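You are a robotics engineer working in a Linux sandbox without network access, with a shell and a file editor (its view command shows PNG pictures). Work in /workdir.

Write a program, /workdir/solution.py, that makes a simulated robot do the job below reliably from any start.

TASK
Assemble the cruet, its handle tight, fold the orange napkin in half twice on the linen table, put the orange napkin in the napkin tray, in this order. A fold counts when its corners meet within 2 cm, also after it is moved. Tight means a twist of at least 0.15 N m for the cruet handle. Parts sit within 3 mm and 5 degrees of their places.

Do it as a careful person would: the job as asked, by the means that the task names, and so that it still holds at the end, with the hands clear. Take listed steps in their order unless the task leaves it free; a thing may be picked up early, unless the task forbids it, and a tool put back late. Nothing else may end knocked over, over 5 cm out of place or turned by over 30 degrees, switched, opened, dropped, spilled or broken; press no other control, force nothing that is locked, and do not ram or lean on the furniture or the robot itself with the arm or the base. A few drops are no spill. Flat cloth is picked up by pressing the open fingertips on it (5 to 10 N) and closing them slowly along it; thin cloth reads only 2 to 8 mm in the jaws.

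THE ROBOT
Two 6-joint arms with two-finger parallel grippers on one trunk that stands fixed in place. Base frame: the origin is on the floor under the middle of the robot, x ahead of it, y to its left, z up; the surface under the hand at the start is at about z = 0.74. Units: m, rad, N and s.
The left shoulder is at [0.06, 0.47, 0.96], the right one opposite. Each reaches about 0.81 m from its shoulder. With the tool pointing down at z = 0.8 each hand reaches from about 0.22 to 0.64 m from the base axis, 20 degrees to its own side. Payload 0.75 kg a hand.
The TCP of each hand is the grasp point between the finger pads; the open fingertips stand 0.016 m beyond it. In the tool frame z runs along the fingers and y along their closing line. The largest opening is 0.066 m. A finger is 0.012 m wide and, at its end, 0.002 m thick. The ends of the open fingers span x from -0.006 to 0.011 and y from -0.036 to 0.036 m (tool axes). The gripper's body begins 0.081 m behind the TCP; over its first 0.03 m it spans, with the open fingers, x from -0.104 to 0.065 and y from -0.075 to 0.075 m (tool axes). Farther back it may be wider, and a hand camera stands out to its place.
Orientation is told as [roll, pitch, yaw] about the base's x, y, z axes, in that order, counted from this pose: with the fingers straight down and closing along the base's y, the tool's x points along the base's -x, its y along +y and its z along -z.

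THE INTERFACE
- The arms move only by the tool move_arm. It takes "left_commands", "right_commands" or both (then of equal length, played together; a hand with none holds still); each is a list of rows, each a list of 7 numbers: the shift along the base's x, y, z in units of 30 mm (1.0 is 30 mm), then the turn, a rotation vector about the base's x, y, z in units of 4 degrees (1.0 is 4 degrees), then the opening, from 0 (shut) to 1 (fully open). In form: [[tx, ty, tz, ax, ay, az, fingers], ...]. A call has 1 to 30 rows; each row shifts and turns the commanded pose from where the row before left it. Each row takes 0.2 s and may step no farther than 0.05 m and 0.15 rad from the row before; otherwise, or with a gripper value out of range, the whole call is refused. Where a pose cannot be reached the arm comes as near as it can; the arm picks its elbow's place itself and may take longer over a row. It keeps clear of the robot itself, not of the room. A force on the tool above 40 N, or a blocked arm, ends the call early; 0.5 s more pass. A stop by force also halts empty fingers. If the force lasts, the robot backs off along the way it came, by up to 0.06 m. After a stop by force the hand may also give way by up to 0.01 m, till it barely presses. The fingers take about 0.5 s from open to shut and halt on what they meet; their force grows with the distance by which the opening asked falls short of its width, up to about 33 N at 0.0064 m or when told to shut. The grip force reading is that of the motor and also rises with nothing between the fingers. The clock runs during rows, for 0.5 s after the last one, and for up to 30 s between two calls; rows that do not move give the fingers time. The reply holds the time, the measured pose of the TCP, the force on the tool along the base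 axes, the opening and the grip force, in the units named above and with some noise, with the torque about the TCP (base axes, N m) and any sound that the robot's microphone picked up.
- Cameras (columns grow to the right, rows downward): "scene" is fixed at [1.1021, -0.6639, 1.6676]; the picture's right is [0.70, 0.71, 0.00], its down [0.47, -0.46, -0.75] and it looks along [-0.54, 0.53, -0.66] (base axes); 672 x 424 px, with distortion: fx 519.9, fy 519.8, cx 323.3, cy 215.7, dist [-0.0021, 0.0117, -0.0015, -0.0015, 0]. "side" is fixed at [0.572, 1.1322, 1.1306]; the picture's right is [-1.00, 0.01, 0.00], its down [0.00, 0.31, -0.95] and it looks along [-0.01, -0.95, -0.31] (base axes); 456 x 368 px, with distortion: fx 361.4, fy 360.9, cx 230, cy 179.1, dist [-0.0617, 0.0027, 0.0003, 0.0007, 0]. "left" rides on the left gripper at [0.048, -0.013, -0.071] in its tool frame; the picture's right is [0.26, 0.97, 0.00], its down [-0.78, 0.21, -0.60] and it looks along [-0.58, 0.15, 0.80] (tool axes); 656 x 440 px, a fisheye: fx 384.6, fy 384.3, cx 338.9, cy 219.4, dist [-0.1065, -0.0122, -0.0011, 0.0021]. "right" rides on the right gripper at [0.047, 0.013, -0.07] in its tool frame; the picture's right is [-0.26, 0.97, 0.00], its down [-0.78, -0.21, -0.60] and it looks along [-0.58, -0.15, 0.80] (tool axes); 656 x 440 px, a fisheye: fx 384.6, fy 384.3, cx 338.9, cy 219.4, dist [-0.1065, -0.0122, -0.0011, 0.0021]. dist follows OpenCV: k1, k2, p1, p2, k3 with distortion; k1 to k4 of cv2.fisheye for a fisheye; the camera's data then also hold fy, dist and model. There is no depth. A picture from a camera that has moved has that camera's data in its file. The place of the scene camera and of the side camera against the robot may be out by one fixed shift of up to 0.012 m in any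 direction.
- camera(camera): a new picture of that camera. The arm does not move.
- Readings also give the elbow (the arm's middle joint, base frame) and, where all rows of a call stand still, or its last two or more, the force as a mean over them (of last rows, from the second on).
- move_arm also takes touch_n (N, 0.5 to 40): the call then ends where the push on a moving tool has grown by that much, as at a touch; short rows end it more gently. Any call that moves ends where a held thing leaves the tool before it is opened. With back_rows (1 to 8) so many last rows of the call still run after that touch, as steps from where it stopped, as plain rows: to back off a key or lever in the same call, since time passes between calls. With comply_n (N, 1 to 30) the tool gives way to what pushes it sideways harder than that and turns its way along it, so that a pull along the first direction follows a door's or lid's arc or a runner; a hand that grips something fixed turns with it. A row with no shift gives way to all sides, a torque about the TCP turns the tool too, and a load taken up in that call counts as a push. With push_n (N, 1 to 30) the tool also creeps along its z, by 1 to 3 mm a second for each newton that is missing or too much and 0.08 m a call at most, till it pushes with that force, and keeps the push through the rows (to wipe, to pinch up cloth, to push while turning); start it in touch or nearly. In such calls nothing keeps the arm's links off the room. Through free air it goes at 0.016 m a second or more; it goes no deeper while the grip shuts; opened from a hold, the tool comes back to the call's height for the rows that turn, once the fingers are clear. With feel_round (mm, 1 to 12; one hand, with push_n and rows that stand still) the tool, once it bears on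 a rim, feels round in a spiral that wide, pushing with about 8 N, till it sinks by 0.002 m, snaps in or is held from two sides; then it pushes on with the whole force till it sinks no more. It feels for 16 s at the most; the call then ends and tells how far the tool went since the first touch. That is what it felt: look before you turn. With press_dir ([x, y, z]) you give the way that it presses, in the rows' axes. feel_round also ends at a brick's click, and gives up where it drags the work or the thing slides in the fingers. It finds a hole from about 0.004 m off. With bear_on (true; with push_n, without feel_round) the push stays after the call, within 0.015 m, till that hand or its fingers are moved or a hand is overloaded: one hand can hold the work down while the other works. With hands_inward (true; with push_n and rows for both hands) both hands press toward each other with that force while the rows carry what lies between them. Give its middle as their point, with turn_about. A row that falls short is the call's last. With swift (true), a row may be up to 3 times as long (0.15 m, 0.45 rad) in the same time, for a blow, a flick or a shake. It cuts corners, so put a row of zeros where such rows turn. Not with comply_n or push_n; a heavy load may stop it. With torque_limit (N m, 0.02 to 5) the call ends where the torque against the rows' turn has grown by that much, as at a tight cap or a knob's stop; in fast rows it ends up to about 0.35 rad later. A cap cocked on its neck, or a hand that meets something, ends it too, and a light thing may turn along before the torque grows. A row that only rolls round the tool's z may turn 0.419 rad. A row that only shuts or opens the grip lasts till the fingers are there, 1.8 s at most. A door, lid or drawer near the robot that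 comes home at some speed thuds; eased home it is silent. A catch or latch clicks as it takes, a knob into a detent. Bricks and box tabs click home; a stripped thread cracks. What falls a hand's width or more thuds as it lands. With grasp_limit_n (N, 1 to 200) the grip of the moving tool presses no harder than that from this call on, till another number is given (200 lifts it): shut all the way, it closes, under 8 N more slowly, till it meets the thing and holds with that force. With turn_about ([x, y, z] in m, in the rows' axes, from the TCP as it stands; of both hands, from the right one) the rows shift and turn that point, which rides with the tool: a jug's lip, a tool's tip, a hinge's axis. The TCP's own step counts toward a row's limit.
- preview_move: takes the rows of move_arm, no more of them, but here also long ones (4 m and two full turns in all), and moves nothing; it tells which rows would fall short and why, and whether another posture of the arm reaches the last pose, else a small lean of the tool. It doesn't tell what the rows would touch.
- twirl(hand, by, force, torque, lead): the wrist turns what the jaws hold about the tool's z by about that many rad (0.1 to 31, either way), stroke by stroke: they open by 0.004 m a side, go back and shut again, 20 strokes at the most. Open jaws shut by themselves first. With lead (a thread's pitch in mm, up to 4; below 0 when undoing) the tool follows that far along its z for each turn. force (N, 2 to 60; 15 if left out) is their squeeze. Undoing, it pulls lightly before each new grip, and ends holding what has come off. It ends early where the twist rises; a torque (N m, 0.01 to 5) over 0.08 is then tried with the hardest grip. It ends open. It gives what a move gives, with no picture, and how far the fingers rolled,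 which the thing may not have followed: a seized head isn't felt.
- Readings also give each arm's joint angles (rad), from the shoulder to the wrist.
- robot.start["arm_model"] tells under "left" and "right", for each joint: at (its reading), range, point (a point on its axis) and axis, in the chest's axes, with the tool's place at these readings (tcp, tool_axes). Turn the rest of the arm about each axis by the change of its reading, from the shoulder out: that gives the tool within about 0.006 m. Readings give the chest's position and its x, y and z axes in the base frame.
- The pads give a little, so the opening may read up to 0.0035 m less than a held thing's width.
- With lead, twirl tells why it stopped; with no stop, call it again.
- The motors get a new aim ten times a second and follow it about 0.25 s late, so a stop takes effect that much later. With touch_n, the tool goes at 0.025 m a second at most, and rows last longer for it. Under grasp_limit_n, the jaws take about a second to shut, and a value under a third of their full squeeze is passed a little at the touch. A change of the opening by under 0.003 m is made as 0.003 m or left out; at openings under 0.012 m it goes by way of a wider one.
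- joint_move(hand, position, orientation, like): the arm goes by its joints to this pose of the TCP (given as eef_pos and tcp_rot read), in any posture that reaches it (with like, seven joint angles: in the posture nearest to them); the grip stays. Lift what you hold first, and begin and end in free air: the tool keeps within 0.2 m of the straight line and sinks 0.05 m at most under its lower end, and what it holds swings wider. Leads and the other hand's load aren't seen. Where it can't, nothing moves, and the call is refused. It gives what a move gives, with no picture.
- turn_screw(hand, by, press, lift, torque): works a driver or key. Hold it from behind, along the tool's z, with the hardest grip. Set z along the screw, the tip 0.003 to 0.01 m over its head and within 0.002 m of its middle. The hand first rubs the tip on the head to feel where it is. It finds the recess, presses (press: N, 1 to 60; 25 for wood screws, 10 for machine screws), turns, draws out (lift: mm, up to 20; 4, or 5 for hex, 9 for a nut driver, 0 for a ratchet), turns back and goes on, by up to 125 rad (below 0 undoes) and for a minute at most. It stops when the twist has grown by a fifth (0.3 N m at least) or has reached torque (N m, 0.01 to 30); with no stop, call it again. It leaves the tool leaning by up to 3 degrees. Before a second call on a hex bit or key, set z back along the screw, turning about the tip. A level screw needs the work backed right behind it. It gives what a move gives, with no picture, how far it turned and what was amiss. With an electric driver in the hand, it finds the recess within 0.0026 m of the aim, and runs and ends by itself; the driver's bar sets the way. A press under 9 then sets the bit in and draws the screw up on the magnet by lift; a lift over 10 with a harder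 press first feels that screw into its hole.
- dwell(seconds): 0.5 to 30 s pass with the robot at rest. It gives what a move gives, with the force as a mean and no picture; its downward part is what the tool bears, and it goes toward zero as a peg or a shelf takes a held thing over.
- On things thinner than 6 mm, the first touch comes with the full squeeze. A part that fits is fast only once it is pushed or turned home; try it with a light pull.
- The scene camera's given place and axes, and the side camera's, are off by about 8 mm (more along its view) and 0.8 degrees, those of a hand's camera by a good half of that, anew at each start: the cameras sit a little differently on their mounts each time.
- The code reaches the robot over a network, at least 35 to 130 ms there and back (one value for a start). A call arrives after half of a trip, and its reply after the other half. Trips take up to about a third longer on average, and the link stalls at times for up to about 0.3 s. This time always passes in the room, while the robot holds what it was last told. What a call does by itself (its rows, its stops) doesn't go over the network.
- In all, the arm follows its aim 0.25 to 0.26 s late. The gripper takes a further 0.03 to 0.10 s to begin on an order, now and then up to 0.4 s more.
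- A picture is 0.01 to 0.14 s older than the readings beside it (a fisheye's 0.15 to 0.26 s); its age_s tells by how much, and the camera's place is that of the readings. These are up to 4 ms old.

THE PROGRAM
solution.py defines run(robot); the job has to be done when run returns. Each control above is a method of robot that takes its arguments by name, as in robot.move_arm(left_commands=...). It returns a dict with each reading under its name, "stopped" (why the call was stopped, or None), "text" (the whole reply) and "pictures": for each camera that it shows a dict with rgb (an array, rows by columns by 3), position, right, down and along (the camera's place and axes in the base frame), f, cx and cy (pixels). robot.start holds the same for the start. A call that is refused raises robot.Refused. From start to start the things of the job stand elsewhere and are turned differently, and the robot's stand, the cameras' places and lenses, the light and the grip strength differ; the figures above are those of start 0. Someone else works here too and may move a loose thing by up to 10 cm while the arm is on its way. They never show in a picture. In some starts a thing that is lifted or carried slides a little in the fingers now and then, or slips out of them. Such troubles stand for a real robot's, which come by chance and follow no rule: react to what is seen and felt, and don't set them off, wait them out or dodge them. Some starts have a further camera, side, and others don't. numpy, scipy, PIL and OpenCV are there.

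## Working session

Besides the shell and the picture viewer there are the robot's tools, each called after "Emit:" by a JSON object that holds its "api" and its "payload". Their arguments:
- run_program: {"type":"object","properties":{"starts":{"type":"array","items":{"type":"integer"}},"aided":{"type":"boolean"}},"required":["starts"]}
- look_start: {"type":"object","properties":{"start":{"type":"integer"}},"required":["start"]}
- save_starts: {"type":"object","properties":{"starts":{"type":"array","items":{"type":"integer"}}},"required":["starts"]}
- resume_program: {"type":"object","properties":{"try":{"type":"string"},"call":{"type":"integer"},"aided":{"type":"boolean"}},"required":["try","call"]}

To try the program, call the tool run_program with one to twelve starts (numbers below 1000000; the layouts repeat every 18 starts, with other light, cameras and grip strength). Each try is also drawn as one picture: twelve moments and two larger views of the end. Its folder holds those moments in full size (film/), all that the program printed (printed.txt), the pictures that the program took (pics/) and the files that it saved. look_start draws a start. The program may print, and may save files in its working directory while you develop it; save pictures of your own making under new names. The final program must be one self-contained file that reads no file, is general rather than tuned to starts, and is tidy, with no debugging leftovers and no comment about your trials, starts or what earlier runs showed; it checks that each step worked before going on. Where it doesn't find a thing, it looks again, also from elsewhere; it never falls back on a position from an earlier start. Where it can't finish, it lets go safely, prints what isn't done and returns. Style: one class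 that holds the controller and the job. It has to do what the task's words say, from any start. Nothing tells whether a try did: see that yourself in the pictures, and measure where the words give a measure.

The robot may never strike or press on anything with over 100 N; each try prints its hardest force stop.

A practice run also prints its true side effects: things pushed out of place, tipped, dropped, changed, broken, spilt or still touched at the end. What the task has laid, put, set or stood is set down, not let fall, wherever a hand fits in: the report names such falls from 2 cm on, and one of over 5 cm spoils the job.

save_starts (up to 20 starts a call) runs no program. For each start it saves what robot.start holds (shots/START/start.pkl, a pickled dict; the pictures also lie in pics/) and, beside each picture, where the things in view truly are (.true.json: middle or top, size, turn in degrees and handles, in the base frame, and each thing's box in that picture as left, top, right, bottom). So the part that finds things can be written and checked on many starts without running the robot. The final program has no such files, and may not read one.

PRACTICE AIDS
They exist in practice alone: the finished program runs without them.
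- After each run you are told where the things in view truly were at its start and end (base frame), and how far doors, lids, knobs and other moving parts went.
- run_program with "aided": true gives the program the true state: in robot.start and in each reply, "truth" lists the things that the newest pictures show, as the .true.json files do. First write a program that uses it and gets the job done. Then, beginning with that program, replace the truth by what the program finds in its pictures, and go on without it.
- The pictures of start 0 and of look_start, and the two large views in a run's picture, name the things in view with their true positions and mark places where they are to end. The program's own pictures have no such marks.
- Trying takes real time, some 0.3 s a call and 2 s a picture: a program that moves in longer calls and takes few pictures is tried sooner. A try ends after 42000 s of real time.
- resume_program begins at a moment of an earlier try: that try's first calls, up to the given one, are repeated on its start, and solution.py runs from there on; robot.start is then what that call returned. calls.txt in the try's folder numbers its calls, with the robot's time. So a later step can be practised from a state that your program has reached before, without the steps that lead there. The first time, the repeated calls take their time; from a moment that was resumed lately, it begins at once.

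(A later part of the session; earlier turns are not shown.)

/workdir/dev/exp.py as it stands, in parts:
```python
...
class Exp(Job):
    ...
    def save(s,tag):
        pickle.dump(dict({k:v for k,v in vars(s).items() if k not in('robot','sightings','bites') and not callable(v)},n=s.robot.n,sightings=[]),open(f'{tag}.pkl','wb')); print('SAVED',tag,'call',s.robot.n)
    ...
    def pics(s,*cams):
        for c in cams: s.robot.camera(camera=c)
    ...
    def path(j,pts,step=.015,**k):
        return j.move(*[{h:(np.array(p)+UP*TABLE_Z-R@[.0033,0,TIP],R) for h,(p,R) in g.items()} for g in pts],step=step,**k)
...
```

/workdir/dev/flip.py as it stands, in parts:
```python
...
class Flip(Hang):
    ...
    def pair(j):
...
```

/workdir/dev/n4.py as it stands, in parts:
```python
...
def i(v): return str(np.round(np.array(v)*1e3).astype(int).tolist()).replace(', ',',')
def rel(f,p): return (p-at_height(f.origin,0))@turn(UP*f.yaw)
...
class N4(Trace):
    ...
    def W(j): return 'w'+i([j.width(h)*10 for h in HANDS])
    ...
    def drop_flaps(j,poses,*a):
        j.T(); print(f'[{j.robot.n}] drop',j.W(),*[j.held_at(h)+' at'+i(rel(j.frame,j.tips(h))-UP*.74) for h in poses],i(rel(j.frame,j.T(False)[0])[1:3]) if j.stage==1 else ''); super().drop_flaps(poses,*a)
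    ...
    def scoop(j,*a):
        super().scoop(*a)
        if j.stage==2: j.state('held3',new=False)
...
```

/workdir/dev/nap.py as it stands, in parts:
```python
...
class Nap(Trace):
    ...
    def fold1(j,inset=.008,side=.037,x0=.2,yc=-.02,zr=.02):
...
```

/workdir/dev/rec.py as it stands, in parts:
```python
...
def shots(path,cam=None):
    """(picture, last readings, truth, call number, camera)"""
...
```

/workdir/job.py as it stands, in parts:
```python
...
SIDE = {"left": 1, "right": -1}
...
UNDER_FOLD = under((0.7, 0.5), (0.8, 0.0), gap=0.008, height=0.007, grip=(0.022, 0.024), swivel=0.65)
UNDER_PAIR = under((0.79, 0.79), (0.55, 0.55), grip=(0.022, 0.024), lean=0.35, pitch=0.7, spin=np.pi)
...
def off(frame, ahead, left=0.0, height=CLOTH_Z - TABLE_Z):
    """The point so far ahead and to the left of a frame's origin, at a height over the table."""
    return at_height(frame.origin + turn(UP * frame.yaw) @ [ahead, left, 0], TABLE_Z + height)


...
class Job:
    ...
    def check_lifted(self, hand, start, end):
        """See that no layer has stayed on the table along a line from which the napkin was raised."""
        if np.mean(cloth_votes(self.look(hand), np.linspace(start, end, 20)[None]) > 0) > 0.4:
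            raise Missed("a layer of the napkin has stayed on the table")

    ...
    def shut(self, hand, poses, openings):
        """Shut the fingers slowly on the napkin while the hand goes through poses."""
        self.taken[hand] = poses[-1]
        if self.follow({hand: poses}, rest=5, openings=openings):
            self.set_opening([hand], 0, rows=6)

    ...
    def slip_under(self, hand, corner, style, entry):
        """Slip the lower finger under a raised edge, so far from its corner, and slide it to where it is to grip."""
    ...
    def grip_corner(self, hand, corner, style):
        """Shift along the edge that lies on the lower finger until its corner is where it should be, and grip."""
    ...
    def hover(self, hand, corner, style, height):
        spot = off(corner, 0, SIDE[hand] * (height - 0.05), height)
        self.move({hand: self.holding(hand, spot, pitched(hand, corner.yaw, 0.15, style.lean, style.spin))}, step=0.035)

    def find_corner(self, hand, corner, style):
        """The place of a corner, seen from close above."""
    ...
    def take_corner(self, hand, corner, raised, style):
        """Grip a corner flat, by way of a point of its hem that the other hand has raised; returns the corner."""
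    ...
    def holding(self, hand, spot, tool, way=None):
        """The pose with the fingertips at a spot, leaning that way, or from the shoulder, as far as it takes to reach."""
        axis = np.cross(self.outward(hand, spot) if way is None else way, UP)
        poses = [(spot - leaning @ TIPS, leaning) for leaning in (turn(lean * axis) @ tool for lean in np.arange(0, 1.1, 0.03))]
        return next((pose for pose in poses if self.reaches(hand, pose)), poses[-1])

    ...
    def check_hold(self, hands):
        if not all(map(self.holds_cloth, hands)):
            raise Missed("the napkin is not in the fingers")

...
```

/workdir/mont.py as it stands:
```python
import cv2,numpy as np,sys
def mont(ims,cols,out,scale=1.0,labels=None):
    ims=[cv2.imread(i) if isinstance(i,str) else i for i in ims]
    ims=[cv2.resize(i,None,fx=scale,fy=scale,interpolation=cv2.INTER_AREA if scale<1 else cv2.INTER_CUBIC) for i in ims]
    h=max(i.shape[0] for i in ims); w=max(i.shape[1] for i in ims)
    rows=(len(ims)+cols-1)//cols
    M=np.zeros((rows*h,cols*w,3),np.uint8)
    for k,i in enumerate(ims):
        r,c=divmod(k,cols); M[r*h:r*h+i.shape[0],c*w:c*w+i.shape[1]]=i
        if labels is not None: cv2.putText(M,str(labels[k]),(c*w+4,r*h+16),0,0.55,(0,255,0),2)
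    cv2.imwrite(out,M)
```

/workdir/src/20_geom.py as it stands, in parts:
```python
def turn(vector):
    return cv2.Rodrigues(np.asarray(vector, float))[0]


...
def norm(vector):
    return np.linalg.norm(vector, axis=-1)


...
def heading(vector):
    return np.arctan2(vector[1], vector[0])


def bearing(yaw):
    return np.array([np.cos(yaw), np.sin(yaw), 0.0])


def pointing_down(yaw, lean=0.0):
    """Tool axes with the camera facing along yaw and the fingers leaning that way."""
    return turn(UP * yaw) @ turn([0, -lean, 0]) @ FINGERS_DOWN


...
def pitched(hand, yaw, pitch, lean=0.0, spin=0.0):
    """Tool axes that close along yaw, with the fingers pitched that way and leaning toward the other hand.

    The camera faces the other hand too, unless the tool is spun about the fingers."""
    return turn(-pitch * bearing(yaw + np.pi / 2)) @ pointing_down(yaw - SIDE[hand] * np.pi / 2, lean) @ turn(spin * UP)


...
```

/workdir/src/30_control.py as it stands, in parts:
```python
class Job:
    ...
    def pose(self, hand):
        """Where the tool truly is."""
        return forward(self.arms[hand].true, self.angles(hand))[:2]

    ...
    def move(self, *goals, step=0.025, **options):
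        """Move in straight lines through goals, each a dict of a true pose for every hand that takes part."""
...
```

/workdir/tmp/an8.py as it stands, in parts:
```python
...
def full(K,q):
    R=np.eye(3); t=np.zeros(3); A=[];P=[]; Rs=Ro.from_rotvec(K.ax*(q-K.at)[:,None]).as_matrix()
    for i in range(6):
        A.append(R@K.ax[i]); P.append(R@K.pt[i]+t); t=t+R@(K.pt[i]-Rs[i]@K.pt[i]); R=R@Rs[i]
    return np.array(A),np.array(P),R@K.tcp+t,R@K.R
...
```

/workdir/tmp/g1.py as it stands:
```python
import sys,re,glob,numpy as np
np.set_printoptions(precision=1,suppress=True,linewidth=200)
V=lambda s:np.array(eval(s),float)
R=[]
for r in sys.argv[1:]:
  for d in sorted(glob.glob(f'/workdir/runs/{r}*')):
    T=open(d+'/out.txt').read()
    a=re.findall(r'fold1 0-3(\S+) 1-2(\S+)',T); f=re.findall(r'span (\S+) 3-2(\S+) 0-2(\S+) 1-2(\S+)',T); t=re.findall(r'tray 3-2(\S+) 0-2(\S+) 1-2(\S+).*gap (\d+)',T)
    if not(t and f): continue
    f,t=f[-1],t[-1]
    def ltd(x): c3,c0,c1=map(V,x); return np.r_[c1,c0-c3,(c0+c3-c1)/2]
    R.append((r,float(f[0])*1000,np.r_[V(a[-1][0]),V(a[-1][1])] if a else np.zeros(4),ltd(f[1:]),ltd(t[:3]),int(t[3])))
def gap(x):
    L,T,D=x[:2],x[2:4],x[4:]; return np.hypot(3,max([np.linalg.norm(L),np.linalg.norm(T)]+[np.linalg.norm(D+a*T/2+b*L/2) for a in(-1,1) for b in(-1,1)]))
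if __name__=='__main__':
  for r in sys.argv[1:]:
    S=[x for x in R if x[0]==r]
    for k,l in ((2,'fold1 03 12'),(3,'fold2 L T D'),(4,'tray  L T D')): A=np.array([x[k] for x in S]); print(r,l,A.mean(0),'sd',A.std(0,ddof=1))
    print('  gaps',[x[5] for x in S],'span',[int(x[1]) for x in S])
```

```bash
cd /workdir && cat src/60_napkin_see.py
```

```text
    # ---- Seeing the napkin and its tray ----

    def stand_back(self, ahead=0.3, aside=0.24):
        self.move({hand: self.tips_at(hand, np.array([ahead, aside * SIDE[hand], TABLE_Z + 0.23]),
                                      pointing_down(-0.9 * SIDE[hand])) for hand in HANDS}, step=0.04)
        for hand in HANDS:
            self.reset_aim(hand)

    def overviews(self):
        """Pictures of the table from all cameras, with the hands somewhere else each time."""
        for spot in ((0.3, 0.24), (0.26, 0.4), (0.4, 0.45)):
            self.stand_back(*spot)
            yield [self.look(camera) for camera in ("scene", *HANDS)]

    def find_napkin(self, shape):
        """The outline of the napkin, which has to lie flat in that shape."""
        for views in self.overviews():
            self.napkin = cloth_outline(views, shape.yaw)
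            if self.napkin and np.abs(self.napkin.size - shape.size - 0.008).max() < 0.036:
                return self.napkin
        raise Unfinished(f"the napkin is not seen to lie {shape.name}")

    def check_unmoved(self, hands):
        """Before the fingers come down on the napkin, see that it still lies where it was found."""
        points = self.napkin.points[None, ::5]
        votes = sum(cloth_votes(view, points) / norm(points - view.place) for view in map(self.look, ("scene", *hands)))
        if np.mean(votes < 0) > 0.13:
            raise Missed("the napkin has been moved")

    def check_lifted(self, hand, start, end):
        """See that no layer has stayed on the table along a line from which the napkin was raised."""
        if np.mean(cloth_votes(self.look(hand), np.linspace(start, end, 20)[None]) > 0) > 0.4:
            raise Missed("a layer of the napkin has stayed on the table")

    def find_tray(self):
        """The middle of the napkin tray's rim and the way across it that leads to the left."""
        for spot, yaw in (((0.45, 0.3), 0.0), ((0.45, 0.3), -1.57), ((0.45, 0.45), 0.0), ((0.6, 0.3), 0.0)):
            self.move({"left": viewpoint(at_height(spot, TABLE_Z), 0.25, yaw, 0.13)}, step=0.04)
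            tray = square_rim([self.look("scene"), self.look("left")], at_height(spot, RIM_Z))
            if tray:
                return tray
        raise Unfinished("the napkin tray is not to be seen")
```

```bash
cd /workdir
python3 tmp/g1.py 186 189; cat > tmp/g2.py <<'E'
import sys,re,glob,numpy as np
np.set_printoptions(precision=0,suppress=True,linewidth=200,sign=' ',floatmode='fixed')
def P(l,k):
    m=re.search(rf' {k}(\[[^\]]*\])',l); return np.array(eval(m[1]),float) if m else np.full(3,np.nan)
f=lambda v:' '.join(f'{x:4.0f}' for x in v)
print('run      fold1(strip) scoopw| lifted  | traced       | 3 traced | shut(tool x,z) | drop | final T | span gap')
A=[]
for r in sys.argv[1:]:
  for d in sorted(glob.glob(f'/workdir/runs/{r}*')):
    T=open(d+'/out.txt').read()
    if 'SAVED held2' not in T or 'fold2 span' not in T: continue
    a=re.findall(r'fold1 0-3(\S+)',T); a=np.array(eval(a[-1])) if a else np.full(2,np.nan)
    L=T[:T.rindex('SAVED pair')].split('\n'); last=lambda k,n=-1:[l for l in L if k in l][n]
    fit,mar,sh=last('] fit'),last('] margin'),last('] shut'); sc=re.search(r'w\[(\d+)',last('] shut',-2))[1]
    dr=[l for l in T[T.rindex('SAVED held2'):].split('\n') if '] drop' in l][0]
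    m=re.findall(r'span (\S+) 3-2(\S+) 0-2(\S+) 1-2(\S+)',T)[-1]; t=re.findall(r'tray .*gap (\d+)',T)
    D=lambda l:P(l,0)-P(l,3)
    row=np.r_[-a[1],a[0],D(fit)[:2],D(mar),P(mar,3),D(sh)[[0,2]],D(dr)[[0,2]],np.array(eval(m[2]))-eval(m[1])]; A.append(row)
    print(d[-11:-8]+d[-2:],f(row[:2]),f'{sc:>4}|',f(row[2:4]),'|',f(row[4:7]),'|',f(row[7:10]),'|',f(row[10:12]),'|',f(row[12:14]),'|',f(row[14:]),'|',m[0],t and t[-1],'m',re.search(r'margin (\S+ moved \S+)',mar)[1])
print('mean ',f(np.nanmean(A,0))); print('sd   ',f(np.nanstd(A,0)))
E
python3 tmp/g2.py 186 189 200
```

```text
186 fold1 03 12 [-4.9 -3.1  0.1 -0.6] sd [2.6 2.8 1.5 4. ]
186 fold2 L T D [-2.4 -1.3  4.4  2.6 -2.7 -2.4] sd [1.5 1.1 2.4 2.5 2.8 7.7]
186 tray  L T D [-2.1  1.   8.9  4.1 -5.5  1.6] sd [ 1.3  0.8  2.5  1.7  3.1 11.2]
  gaps [16, 12, 8, 24, 17, 10, 19] span [122, 131, 127, 109, 132, 117, 116]
189 fold1 03 12 [-4.6 -5.2  4.1 -1. ] sd [4.1 2.  3.  3.1]
189 fold2 L T D [-0.1  2.4  4.9  3.4 -0.5 -7.8] sd [2.5 4.4 3.3 4.2 3.9 6.8]
189 tray  L T D [ 1.1  4.9  7.9  4.  -4.2 -1.3] sd [2.9 4.4 4.3 2.6 3.5 5.8]
  gaps [14, 7, 15, 18, 12, 12, 23, 13] span [129, 120, 128, 129, 134, 129, 116, 124]
run      fold1(strip) scoopw| lifted  | traced       | 3 traced | shut(tool x,z) | drop | final T | span gap
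18631    7   -6   90|    0    2 |   -8   13    3 |   12    1   22 |  -12    3 |  -10    4 |    3    4 | 0.122 16 m 24 moved 5
18632    1   -2   65|    1    0 |   -3    2    2 |    6   11   23 |   -1   -1 |    1    0 |    0    1 | 0.131 12 m 24 moved 1
18635    5   -8   21|   -1    3 |   -2    6    4 |   11   -7   26 |   -7    1 |   -4    1 |    5    2 | 0.127 8 m 26 moved 0
18636    1   -5   19|   -1   -2 |   -4    0    4 |   19   -4   24 |   -7  -10 |    2   -4 |    4    2 | 0.109 24 m 29 moved 0
18637    6   -8   78|    3   -4 |   -5    9    7 |   24   -2   22 |  -15    2 |  -13    2 |    7    7 | 0.132 17 m 23 moved 6
18638    2   -3   33|   -1   -2 |   -3    1    4 |   18  -17   25 |   -4   -2 |   -1   -1 |    5   -1 | 0.117 10 m 27 moved 0
18639    0   -2   61|   -2    0 |   -4    4    4 |   16   -5   22 |   -9  -13 |   -4   -5 |    7    3 | 0.116 19 m 27 moved 0
18933    7  -11   89|    5   -7 |   -3    2    3 |   18  -10   23 |   -6   -3 |   -2   -1 |    4    2 | 0.129 14 m 25 moved 0
18940    3   -5   59|    2   -2 |   -3    3    3 |   16   -7   26 |   -5   -2 |   -3    0 |    5   -2 | 0.120 7 m 26 moved 0
18941    8   -5   85|   -3    5 |   -8   16    5 |    7    3   25 |  -19    5 |  -21   10 |    9    9 | 0.128 15 m 24 moved 3
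18942    6   -8   85|   -2    7 |  -10   12    8 |   17    0   22 |  -28   -4 |  -21   -2 |   10   10 | 0.129 18 m 24 moved 6
18943    7   -7   84|    3   -4 |   -3    4    4 |   19    1   22 |   -6   -1 |   -4   -1 |    4    3 | 0.134 12 m 21 moved 6
18944    3   -1   55|    1    0 |   -2    2    2 |   16    1   27 |   -5   -1 |   -4   -1 |    5    1 | 0.129 12 m 22 moved 6
18945    4    1   22|    2    2 |    1    4    1 |   16   -8   23 |    1    1 |   -1    3 |    1    4 | 0.116 23 m 28 moved 0
18946    4   -1   64|    1    0 |   -2    4    2 |   17   -8   28 |   -4    1 |   -1    2 |    1    0 | 0.124 13 m 27 moved 0
20047    4   -7   19|    0   -2 |   -8   10    9 |   21    0   21 |  -19   -8 |  -12   -4 |   10    9 | 0.129 18 m 24 moved 12
20048    3   -5   21|    0    1 |   -4    4    2 |   12    4   25 |   -5   -2 |   -6    1 |    3   -2 | 0.127 14 m 24 moved 3
20049    1   -4   43|    0   -3 |   -3    2    3 |   15   -6   26 |   -6   -4 |   -4   -3 |    6    1 | 0.120 15 m 25 moved 0
20050    5   -6   22|   -4   20 |  -10   17    5 |   13    0   27 |  -17   10 |  -15   11 |    0    1 | 0.128 9 m 21 moved 0
20051    3    1   31|   -8   19 |  -11   21    4 |   16   -7   27 |  -20   11 |  -18   13 |   12   22 | 0.153 [] m 22 moved 0
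20052    5   -6   21|    0   -2 |   -3    7   14 |   12  -16    9 |  -11    0 |  -15    0 |   18   11 | 0.112 29 m 21 moved 0
20053    5   -6   83|   -1    8 |   -2    8    5 |   13   -7   22 |   -4   -1 |    2    2 |    2    6 | 0.128 8 m 28 moved 0
20054    2   -6   20|   -5    5 |   -9   12    4 |   17    3   23 |  -25   -9 |  -24   -6 |   12    7 | 0.132 26 m 24 moved 2
mean     4   -5   -0    2   -5    7    4   15   -3   23  -10   -1   -8    1    6    4
sd       2    3    3    6    3    6    3    4    6    4    8    6    8    5    4    5
```

```bash
cd /workdir && cat tmp/pick.py; python3 - <<'E'
import sys; sys.path[:0]=['/workdir/dev']
from rec import *
print([(s['n'],s['cam'][0]) for s in shots('/workdir/runs/200_start54') if 342<s['n']<410])
E
```

```text
import sys,glob,cv2,os; sys.path[:0]=['/workdir','/workdir/dev']
from mont import mont; from rec import *
# usage: pick.py cols scale run:call[cam letter],.. (latest picture at or before the call)
ims=[]; L=[]
for a in sys.argv[3:]:
    r,cs=a.split(':'); d=glob.glob('/workdir/runs/'+r+'*')[0]; S=shots(d)
    for c in cs.split(','):
        n=int(c.rstrip('lrs')); k=c.lstrip('0123456789'); s=[s for s in S if s['n']<=n and s['cam'].startswith(k)][-1]
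        ims.append(cv2.resize(s['pic']['rgb'][...,::-1].copy(),(656,440))); L.append(f"{r} {s['n']} {s['cam']}")
mont(ims,int(sys.argv[1]),'/workdir/tmp/m.png',float(sys.argv[2]),L)
[(343, 'l'), (345, 's'), (346, 'l'), (353, 's'), (355, 'l'), (357, 'r'), (360, 'r'), (362, 'r'), (366, 's'), (368, 's'), (373, 'r'), (375, 'l'), (378, 'l'), (380, 'l'), (383, 's'), (390, 's'), (391, 'l'), (392, 'r'), (394, 's'), (395, 'l'), (396, 'r'), (398, 's'), (401, 's'), (405, 's'), (406, 'l'), (407, 'r'), (409, 's')]
```

```bash
cd /workdir && rm -f tmp/m.png; python3 tmp/pick.py 3 0.85 200_start54:355l,357r,360r,362r,373r,375l,380l,391l,392r,395l,396r,407r
```

```text
(no output)
```

View /workdir/tmp/m.png

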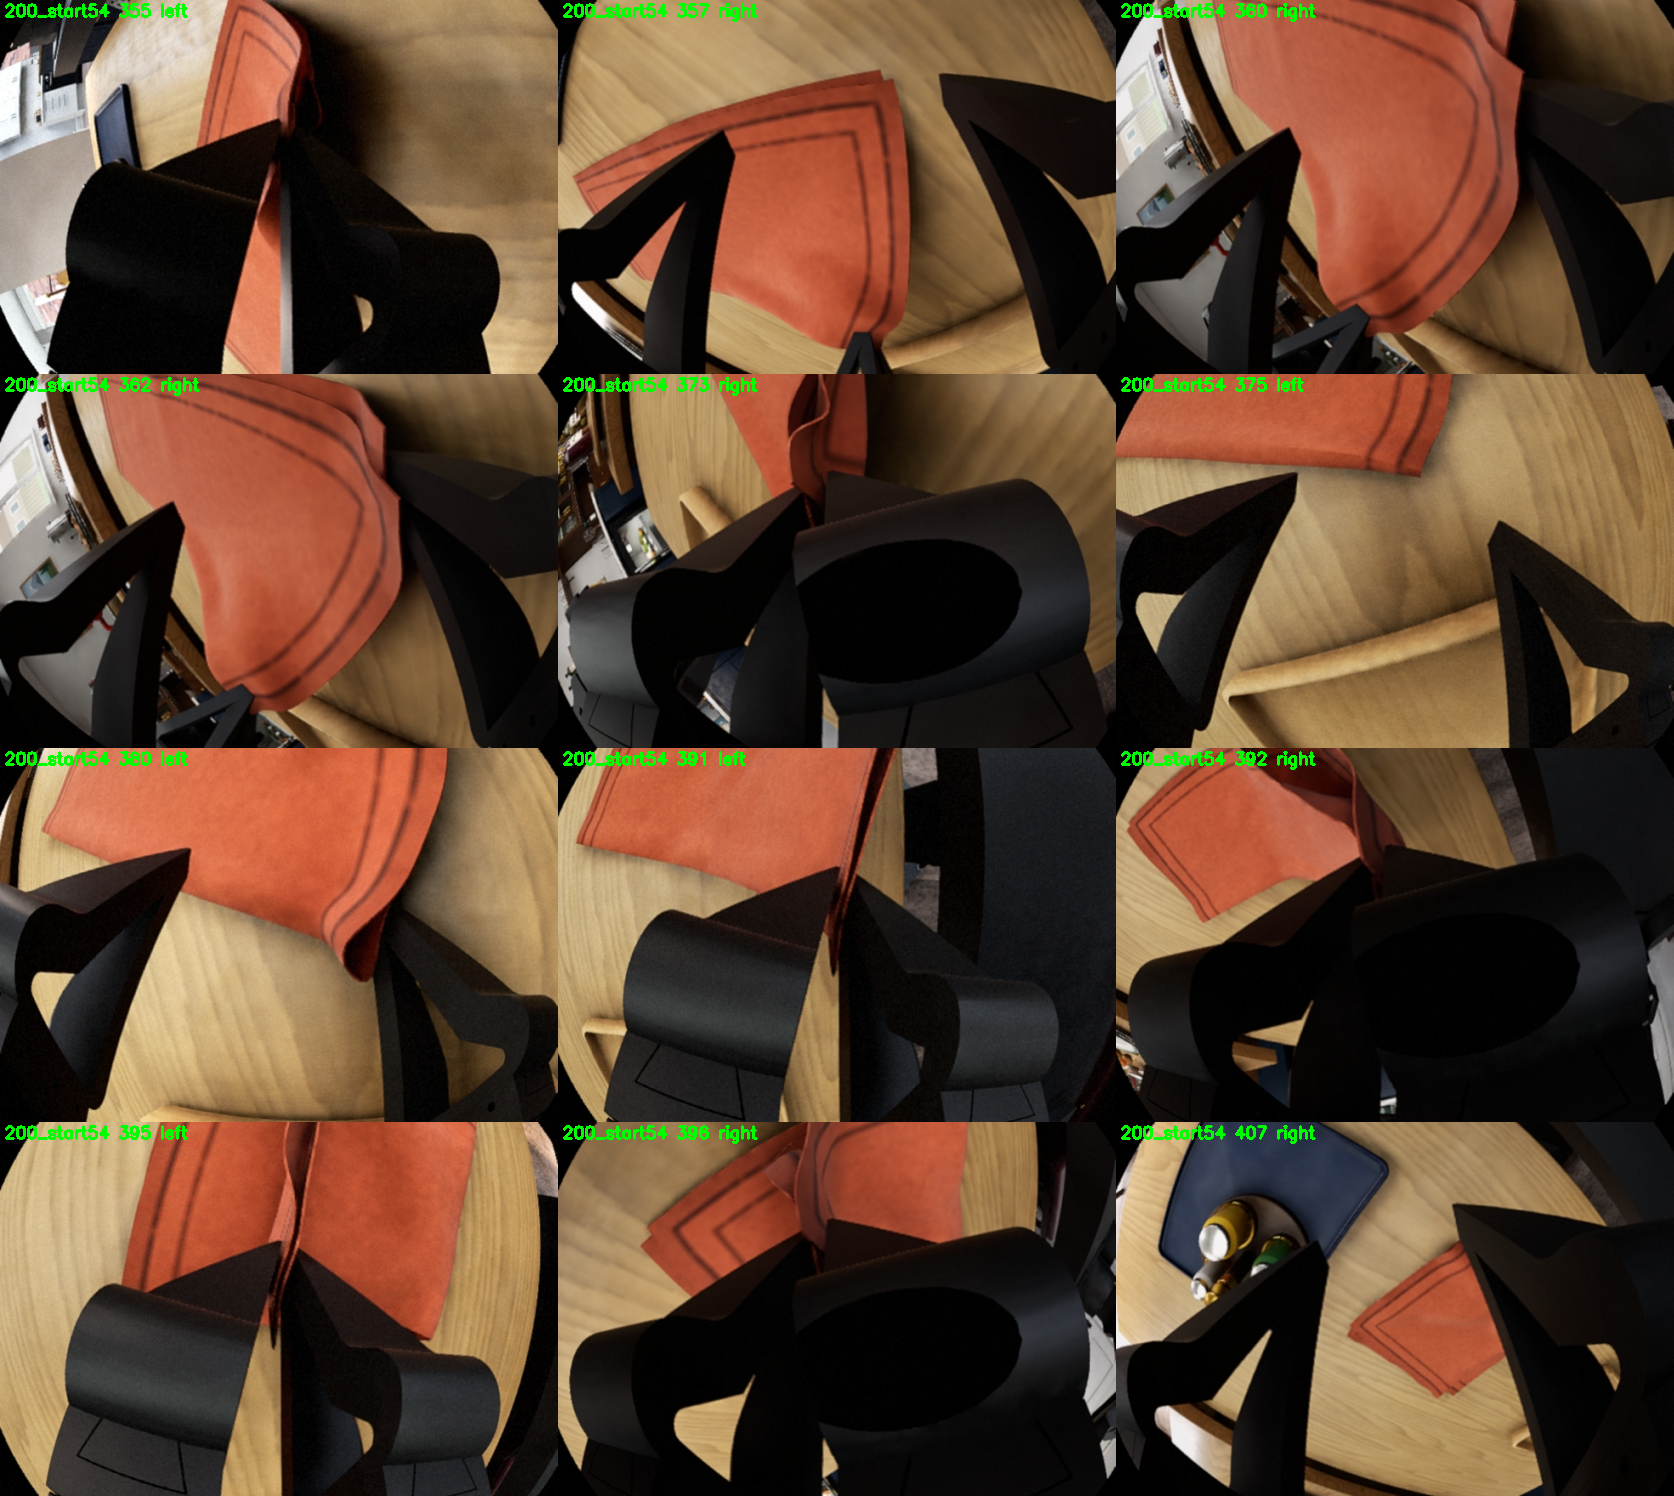

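```bash
cd /workdir && cat dev/exp.py | head -60; cat > dev/y1.py <<'E'
from n4 import *
class Y1(N4):
    def pairs(j,l,pair,*cams):
        j.pics(*cams); Q=rel(pair,j.T()[0]); print(f'[{j.robot.n}] @@ {l} T',i(Q[0]-Q[3]),'3',i(Q[3]),j.W())
    def take_pair(self, fold, pair):
        fold.origin = self.find_corner("left", fold, UNDER_PAIR)
        self.scoop("left", off(fold, 0.017, -0.034), fold.yaw, next(self.bites))
        top, tool = off(fold, 0.023, -0.05, 0.058), turn(-0.8 * bearing(fold.yaw)) @ pointing_down(fold.yaw)
        self.move({"left": self.holding("left", top, tool)}, step=0.015)
        self.check_lifted("left", off(fold, 0.012, -0.04), off(fold, 0.012, -0.075))
        raised=top - 0.02 * bearing(fold.yaw); style=UNDER_FOLD; hand='right'
        place = self.find_corner(hand, pair, style)
        corner = Record(origin=place, yaw=heading(raised - place) + SIDE[hand] * np.pi / 2)
        self.check_hold(['left'])
        self.slip_under(hand, corner, style, norm((raised - place)[:2]) - style.gap)
        self.pairs('traced',corner,'right'); self.args=fold,pair,corner; self.save('traced')
        poses = {"left": self.holding("left", off(fold, 0.015, -0.055, 0.04), self.pose("left")[1])}
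        self.move(poses, step=0.01)
        self.drop_flaps(poses, bearing(fold.yaw + np.pi / 2), 0.05)
        self.pairs('freed ',corner,'left')
        self.grip_corner(hand, corner, style)
        self.pairs('shut  ',corner,'left')
        self.check_hold([hand])
        pair.origin = corner.origin
    def take_fold(self, fold, pair):
        self.args=fold,pair; self.save('pair')
        tool = pitched("right", pair.yaw + UNDER_FOLD.slants[1] + UNDER_FOLD.swivel, 0.7, 0.0, -0.1)
        self.move({"right": self.holding("right", off(pair, *UNDER_FOLD.grip, 0.02), tool)}, step=0.01)
        fold = Record(origin=off(fold, -0.015, -0.01), yaw=fold.yaw)
        self.hover("left", fold, UNDER_PAIR, 0.08)
        self.move({"right": self.holding("right", off(pair, 0.024, 0.046, 0.06), tool)}, step=0.01)
        self.check_lifted("right", off(pair, 0.025, 0.015), off(pair, 0.025, 0.045))
        self.take_corner("left", fold, off(pair, 0.004, 0.046), UNDER_PAIR)
    def assemble_cruet(j): pass
E
cat > solution.py <<'E'
import sys; sys.path[:0]=['/workdir/dev']
from y1 import *
def run(robot): Y1(robot).run()
E
```

```text
"""dev helpers for experiments"""
import sys; sys.path[:0]=['/workdir/dev','/workdir']
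from rec import Rec
import pickle,glob
from job import *
np.set_printoptions(precision=3,suppress=True,linewidth=200)
def leaning(hand,p,closing,lean):
    """closing: yaw of closing line (0 = along y); lean about the closing line, + = fingers point along +x of that yaw"""
    return turn(UP*closing)@turn([0,-lean,0])@FINGERS_DOWN
class Exp(Job):
    def __init__(s,robot,state=None):
        sys.stdout=open('out.txt','w',buffering=1)
        if state and robot.start['t']>0:
            s.robot=Rec(robot); d=pickle.load(open(glob.glob('/workdir/runs/'+state+'.pkl')[0],'rb')); s.robot.n=d.pop('n'); vars(s).update(d)
        else: super().__init__(Rec(robot))
    def save(s,tag):
        pickle.dump(dict({k:v for k,v in vars(s).items() if k not in('robot','sightings','bites') and not callable(v)},n=s.robot.n,sightings=[]),open(f'{tag}.pkl','wb')); print('SAVED',tag,'call',s.robot.n)
    def calibrate_arms(s):
        r=super().calibrate_arms(); print('calib',r,*[np.degrees(a.read.rest-a.true.rest).round(1) for a in s.arms.values()],[(v.camera[0],len(n)) for v,n,_ in s.sightings]); return r
    def sh(s,l,hands=HANDS):
        r=s.reading
        print(f'[{s.robot.n}]',l,'t',r['t'],r['stopped'] or '',*[f"{h[0].upper()} {s.pose(h)[0]} F{r[h+'_wrist_force']} w{r[h+'_grip_width']} g{r[h+'_grasp_force']}" for h in hands],
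              *[x for x in r['text'].split('\n') if not x.startswith(('left_','right_','chest','t:','left joints allow','right joints allow','stopped'))])
    def pics(s,*cams):
        for c in cams: s.robot.camera(camera=c)
    def nap(s,l=''):
        s.robot.camera(camera='scene'); t=s.robot.true('orange napkin')
        print('   napkin',l,(np.array(t['own_corners'])*1000-[0,0,740]).round().astype(int).tolist(),{k:v for k,v in t.items() if k not in('name','box','corners','own_corners','centre')})
        return np.array(t['own_corners'])
    def pinch0(j,goals,w=.04,n=7):
        H=list(goals)
        def at(z): return {h:(at_height(p,TABLE_Z+z)-R[:,2]*TIP,R) for h,(p,R) in goals.items()}
        for h in H: j.arms[h].opening=w
        j.move(at(.12),at(.04)); j.move(at(.006),step=.008)
        j.stay(H,8,push_n=n); j.sh('push',H); j.pics(*H)
        rows=[[0]*6+[x/OPENING] for x in np.linspace(w,0,8)]+[[0]*7]*2
        j.reading=j.robot.move_arm(push_n=n,**{h+'_commands':rows for h in H})
        for h in H: j.arms[h].opening=0; j.arms[h].aim=j.read_pose(h)
        j.sh('shut',H); j.pics(*H)
    def tips(j,goals,step=.015):
        j.move({h:(np.array(p)+UP*TABLE_Z-R@[.0033,0,TIP],R) for h,(p,R) in goals.items()},step=step)
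    def pinch1(j,goals,w=.044,n=7,shift=None,k=5):
        H=list(goals)
        for h in H: j.arms[h].opening=w
        j.tips({h:(at_height(p,.06),R) for h,(p,R) in goals.items()},.035); j.tips({h:(at_height(p,.005),R) for h,(p,R) in goals.items()},.01)
        j.stay(H,6,push_n=n); j.sh('push',H); j.pics(*H)
        rows={h+'_commands':[[*((shift or {}).get(h,np.zeros(3))/k/.03),0,0,0,x/OPENING] for x in np.linspace(w,0,k+1)[1:]]+[[0]*7]*2 for h in H}
        j.reading=j.robot.move_arm(push_n=n,**rows)
        for h in H: j.arms[h].opening=0; j.arms[h].aim=j.read_pose(h)
        j.sh('shut',H); j.pics(*H)
    def path(j,pts,step=.015,**k):
        return j.move(*[{h:(np.array(p)+UP*TABLE_Z-R@[.0033,0,TIP],R) for h,(p,R) in g.items()} for g in pts],step=step,**k)
    def tip(j,h):
        p,R=j.pose(h); return p+R@[.0033,0,TIP]-UP*TABLE_Z
    def spin(j,c,r=.1,a0=0,a1=np.pi/2,c1=None):
        c1=c if c1 is None else c1
        def at(a,z):
            g={}
            for h in HANDS:
                p=c+(c1-c)*(a-a0)/(a1-a0)+SIDE[h]*r*bearing(a+np.pi/2); d=p-[.06,.47*SIDE[h],0]
```

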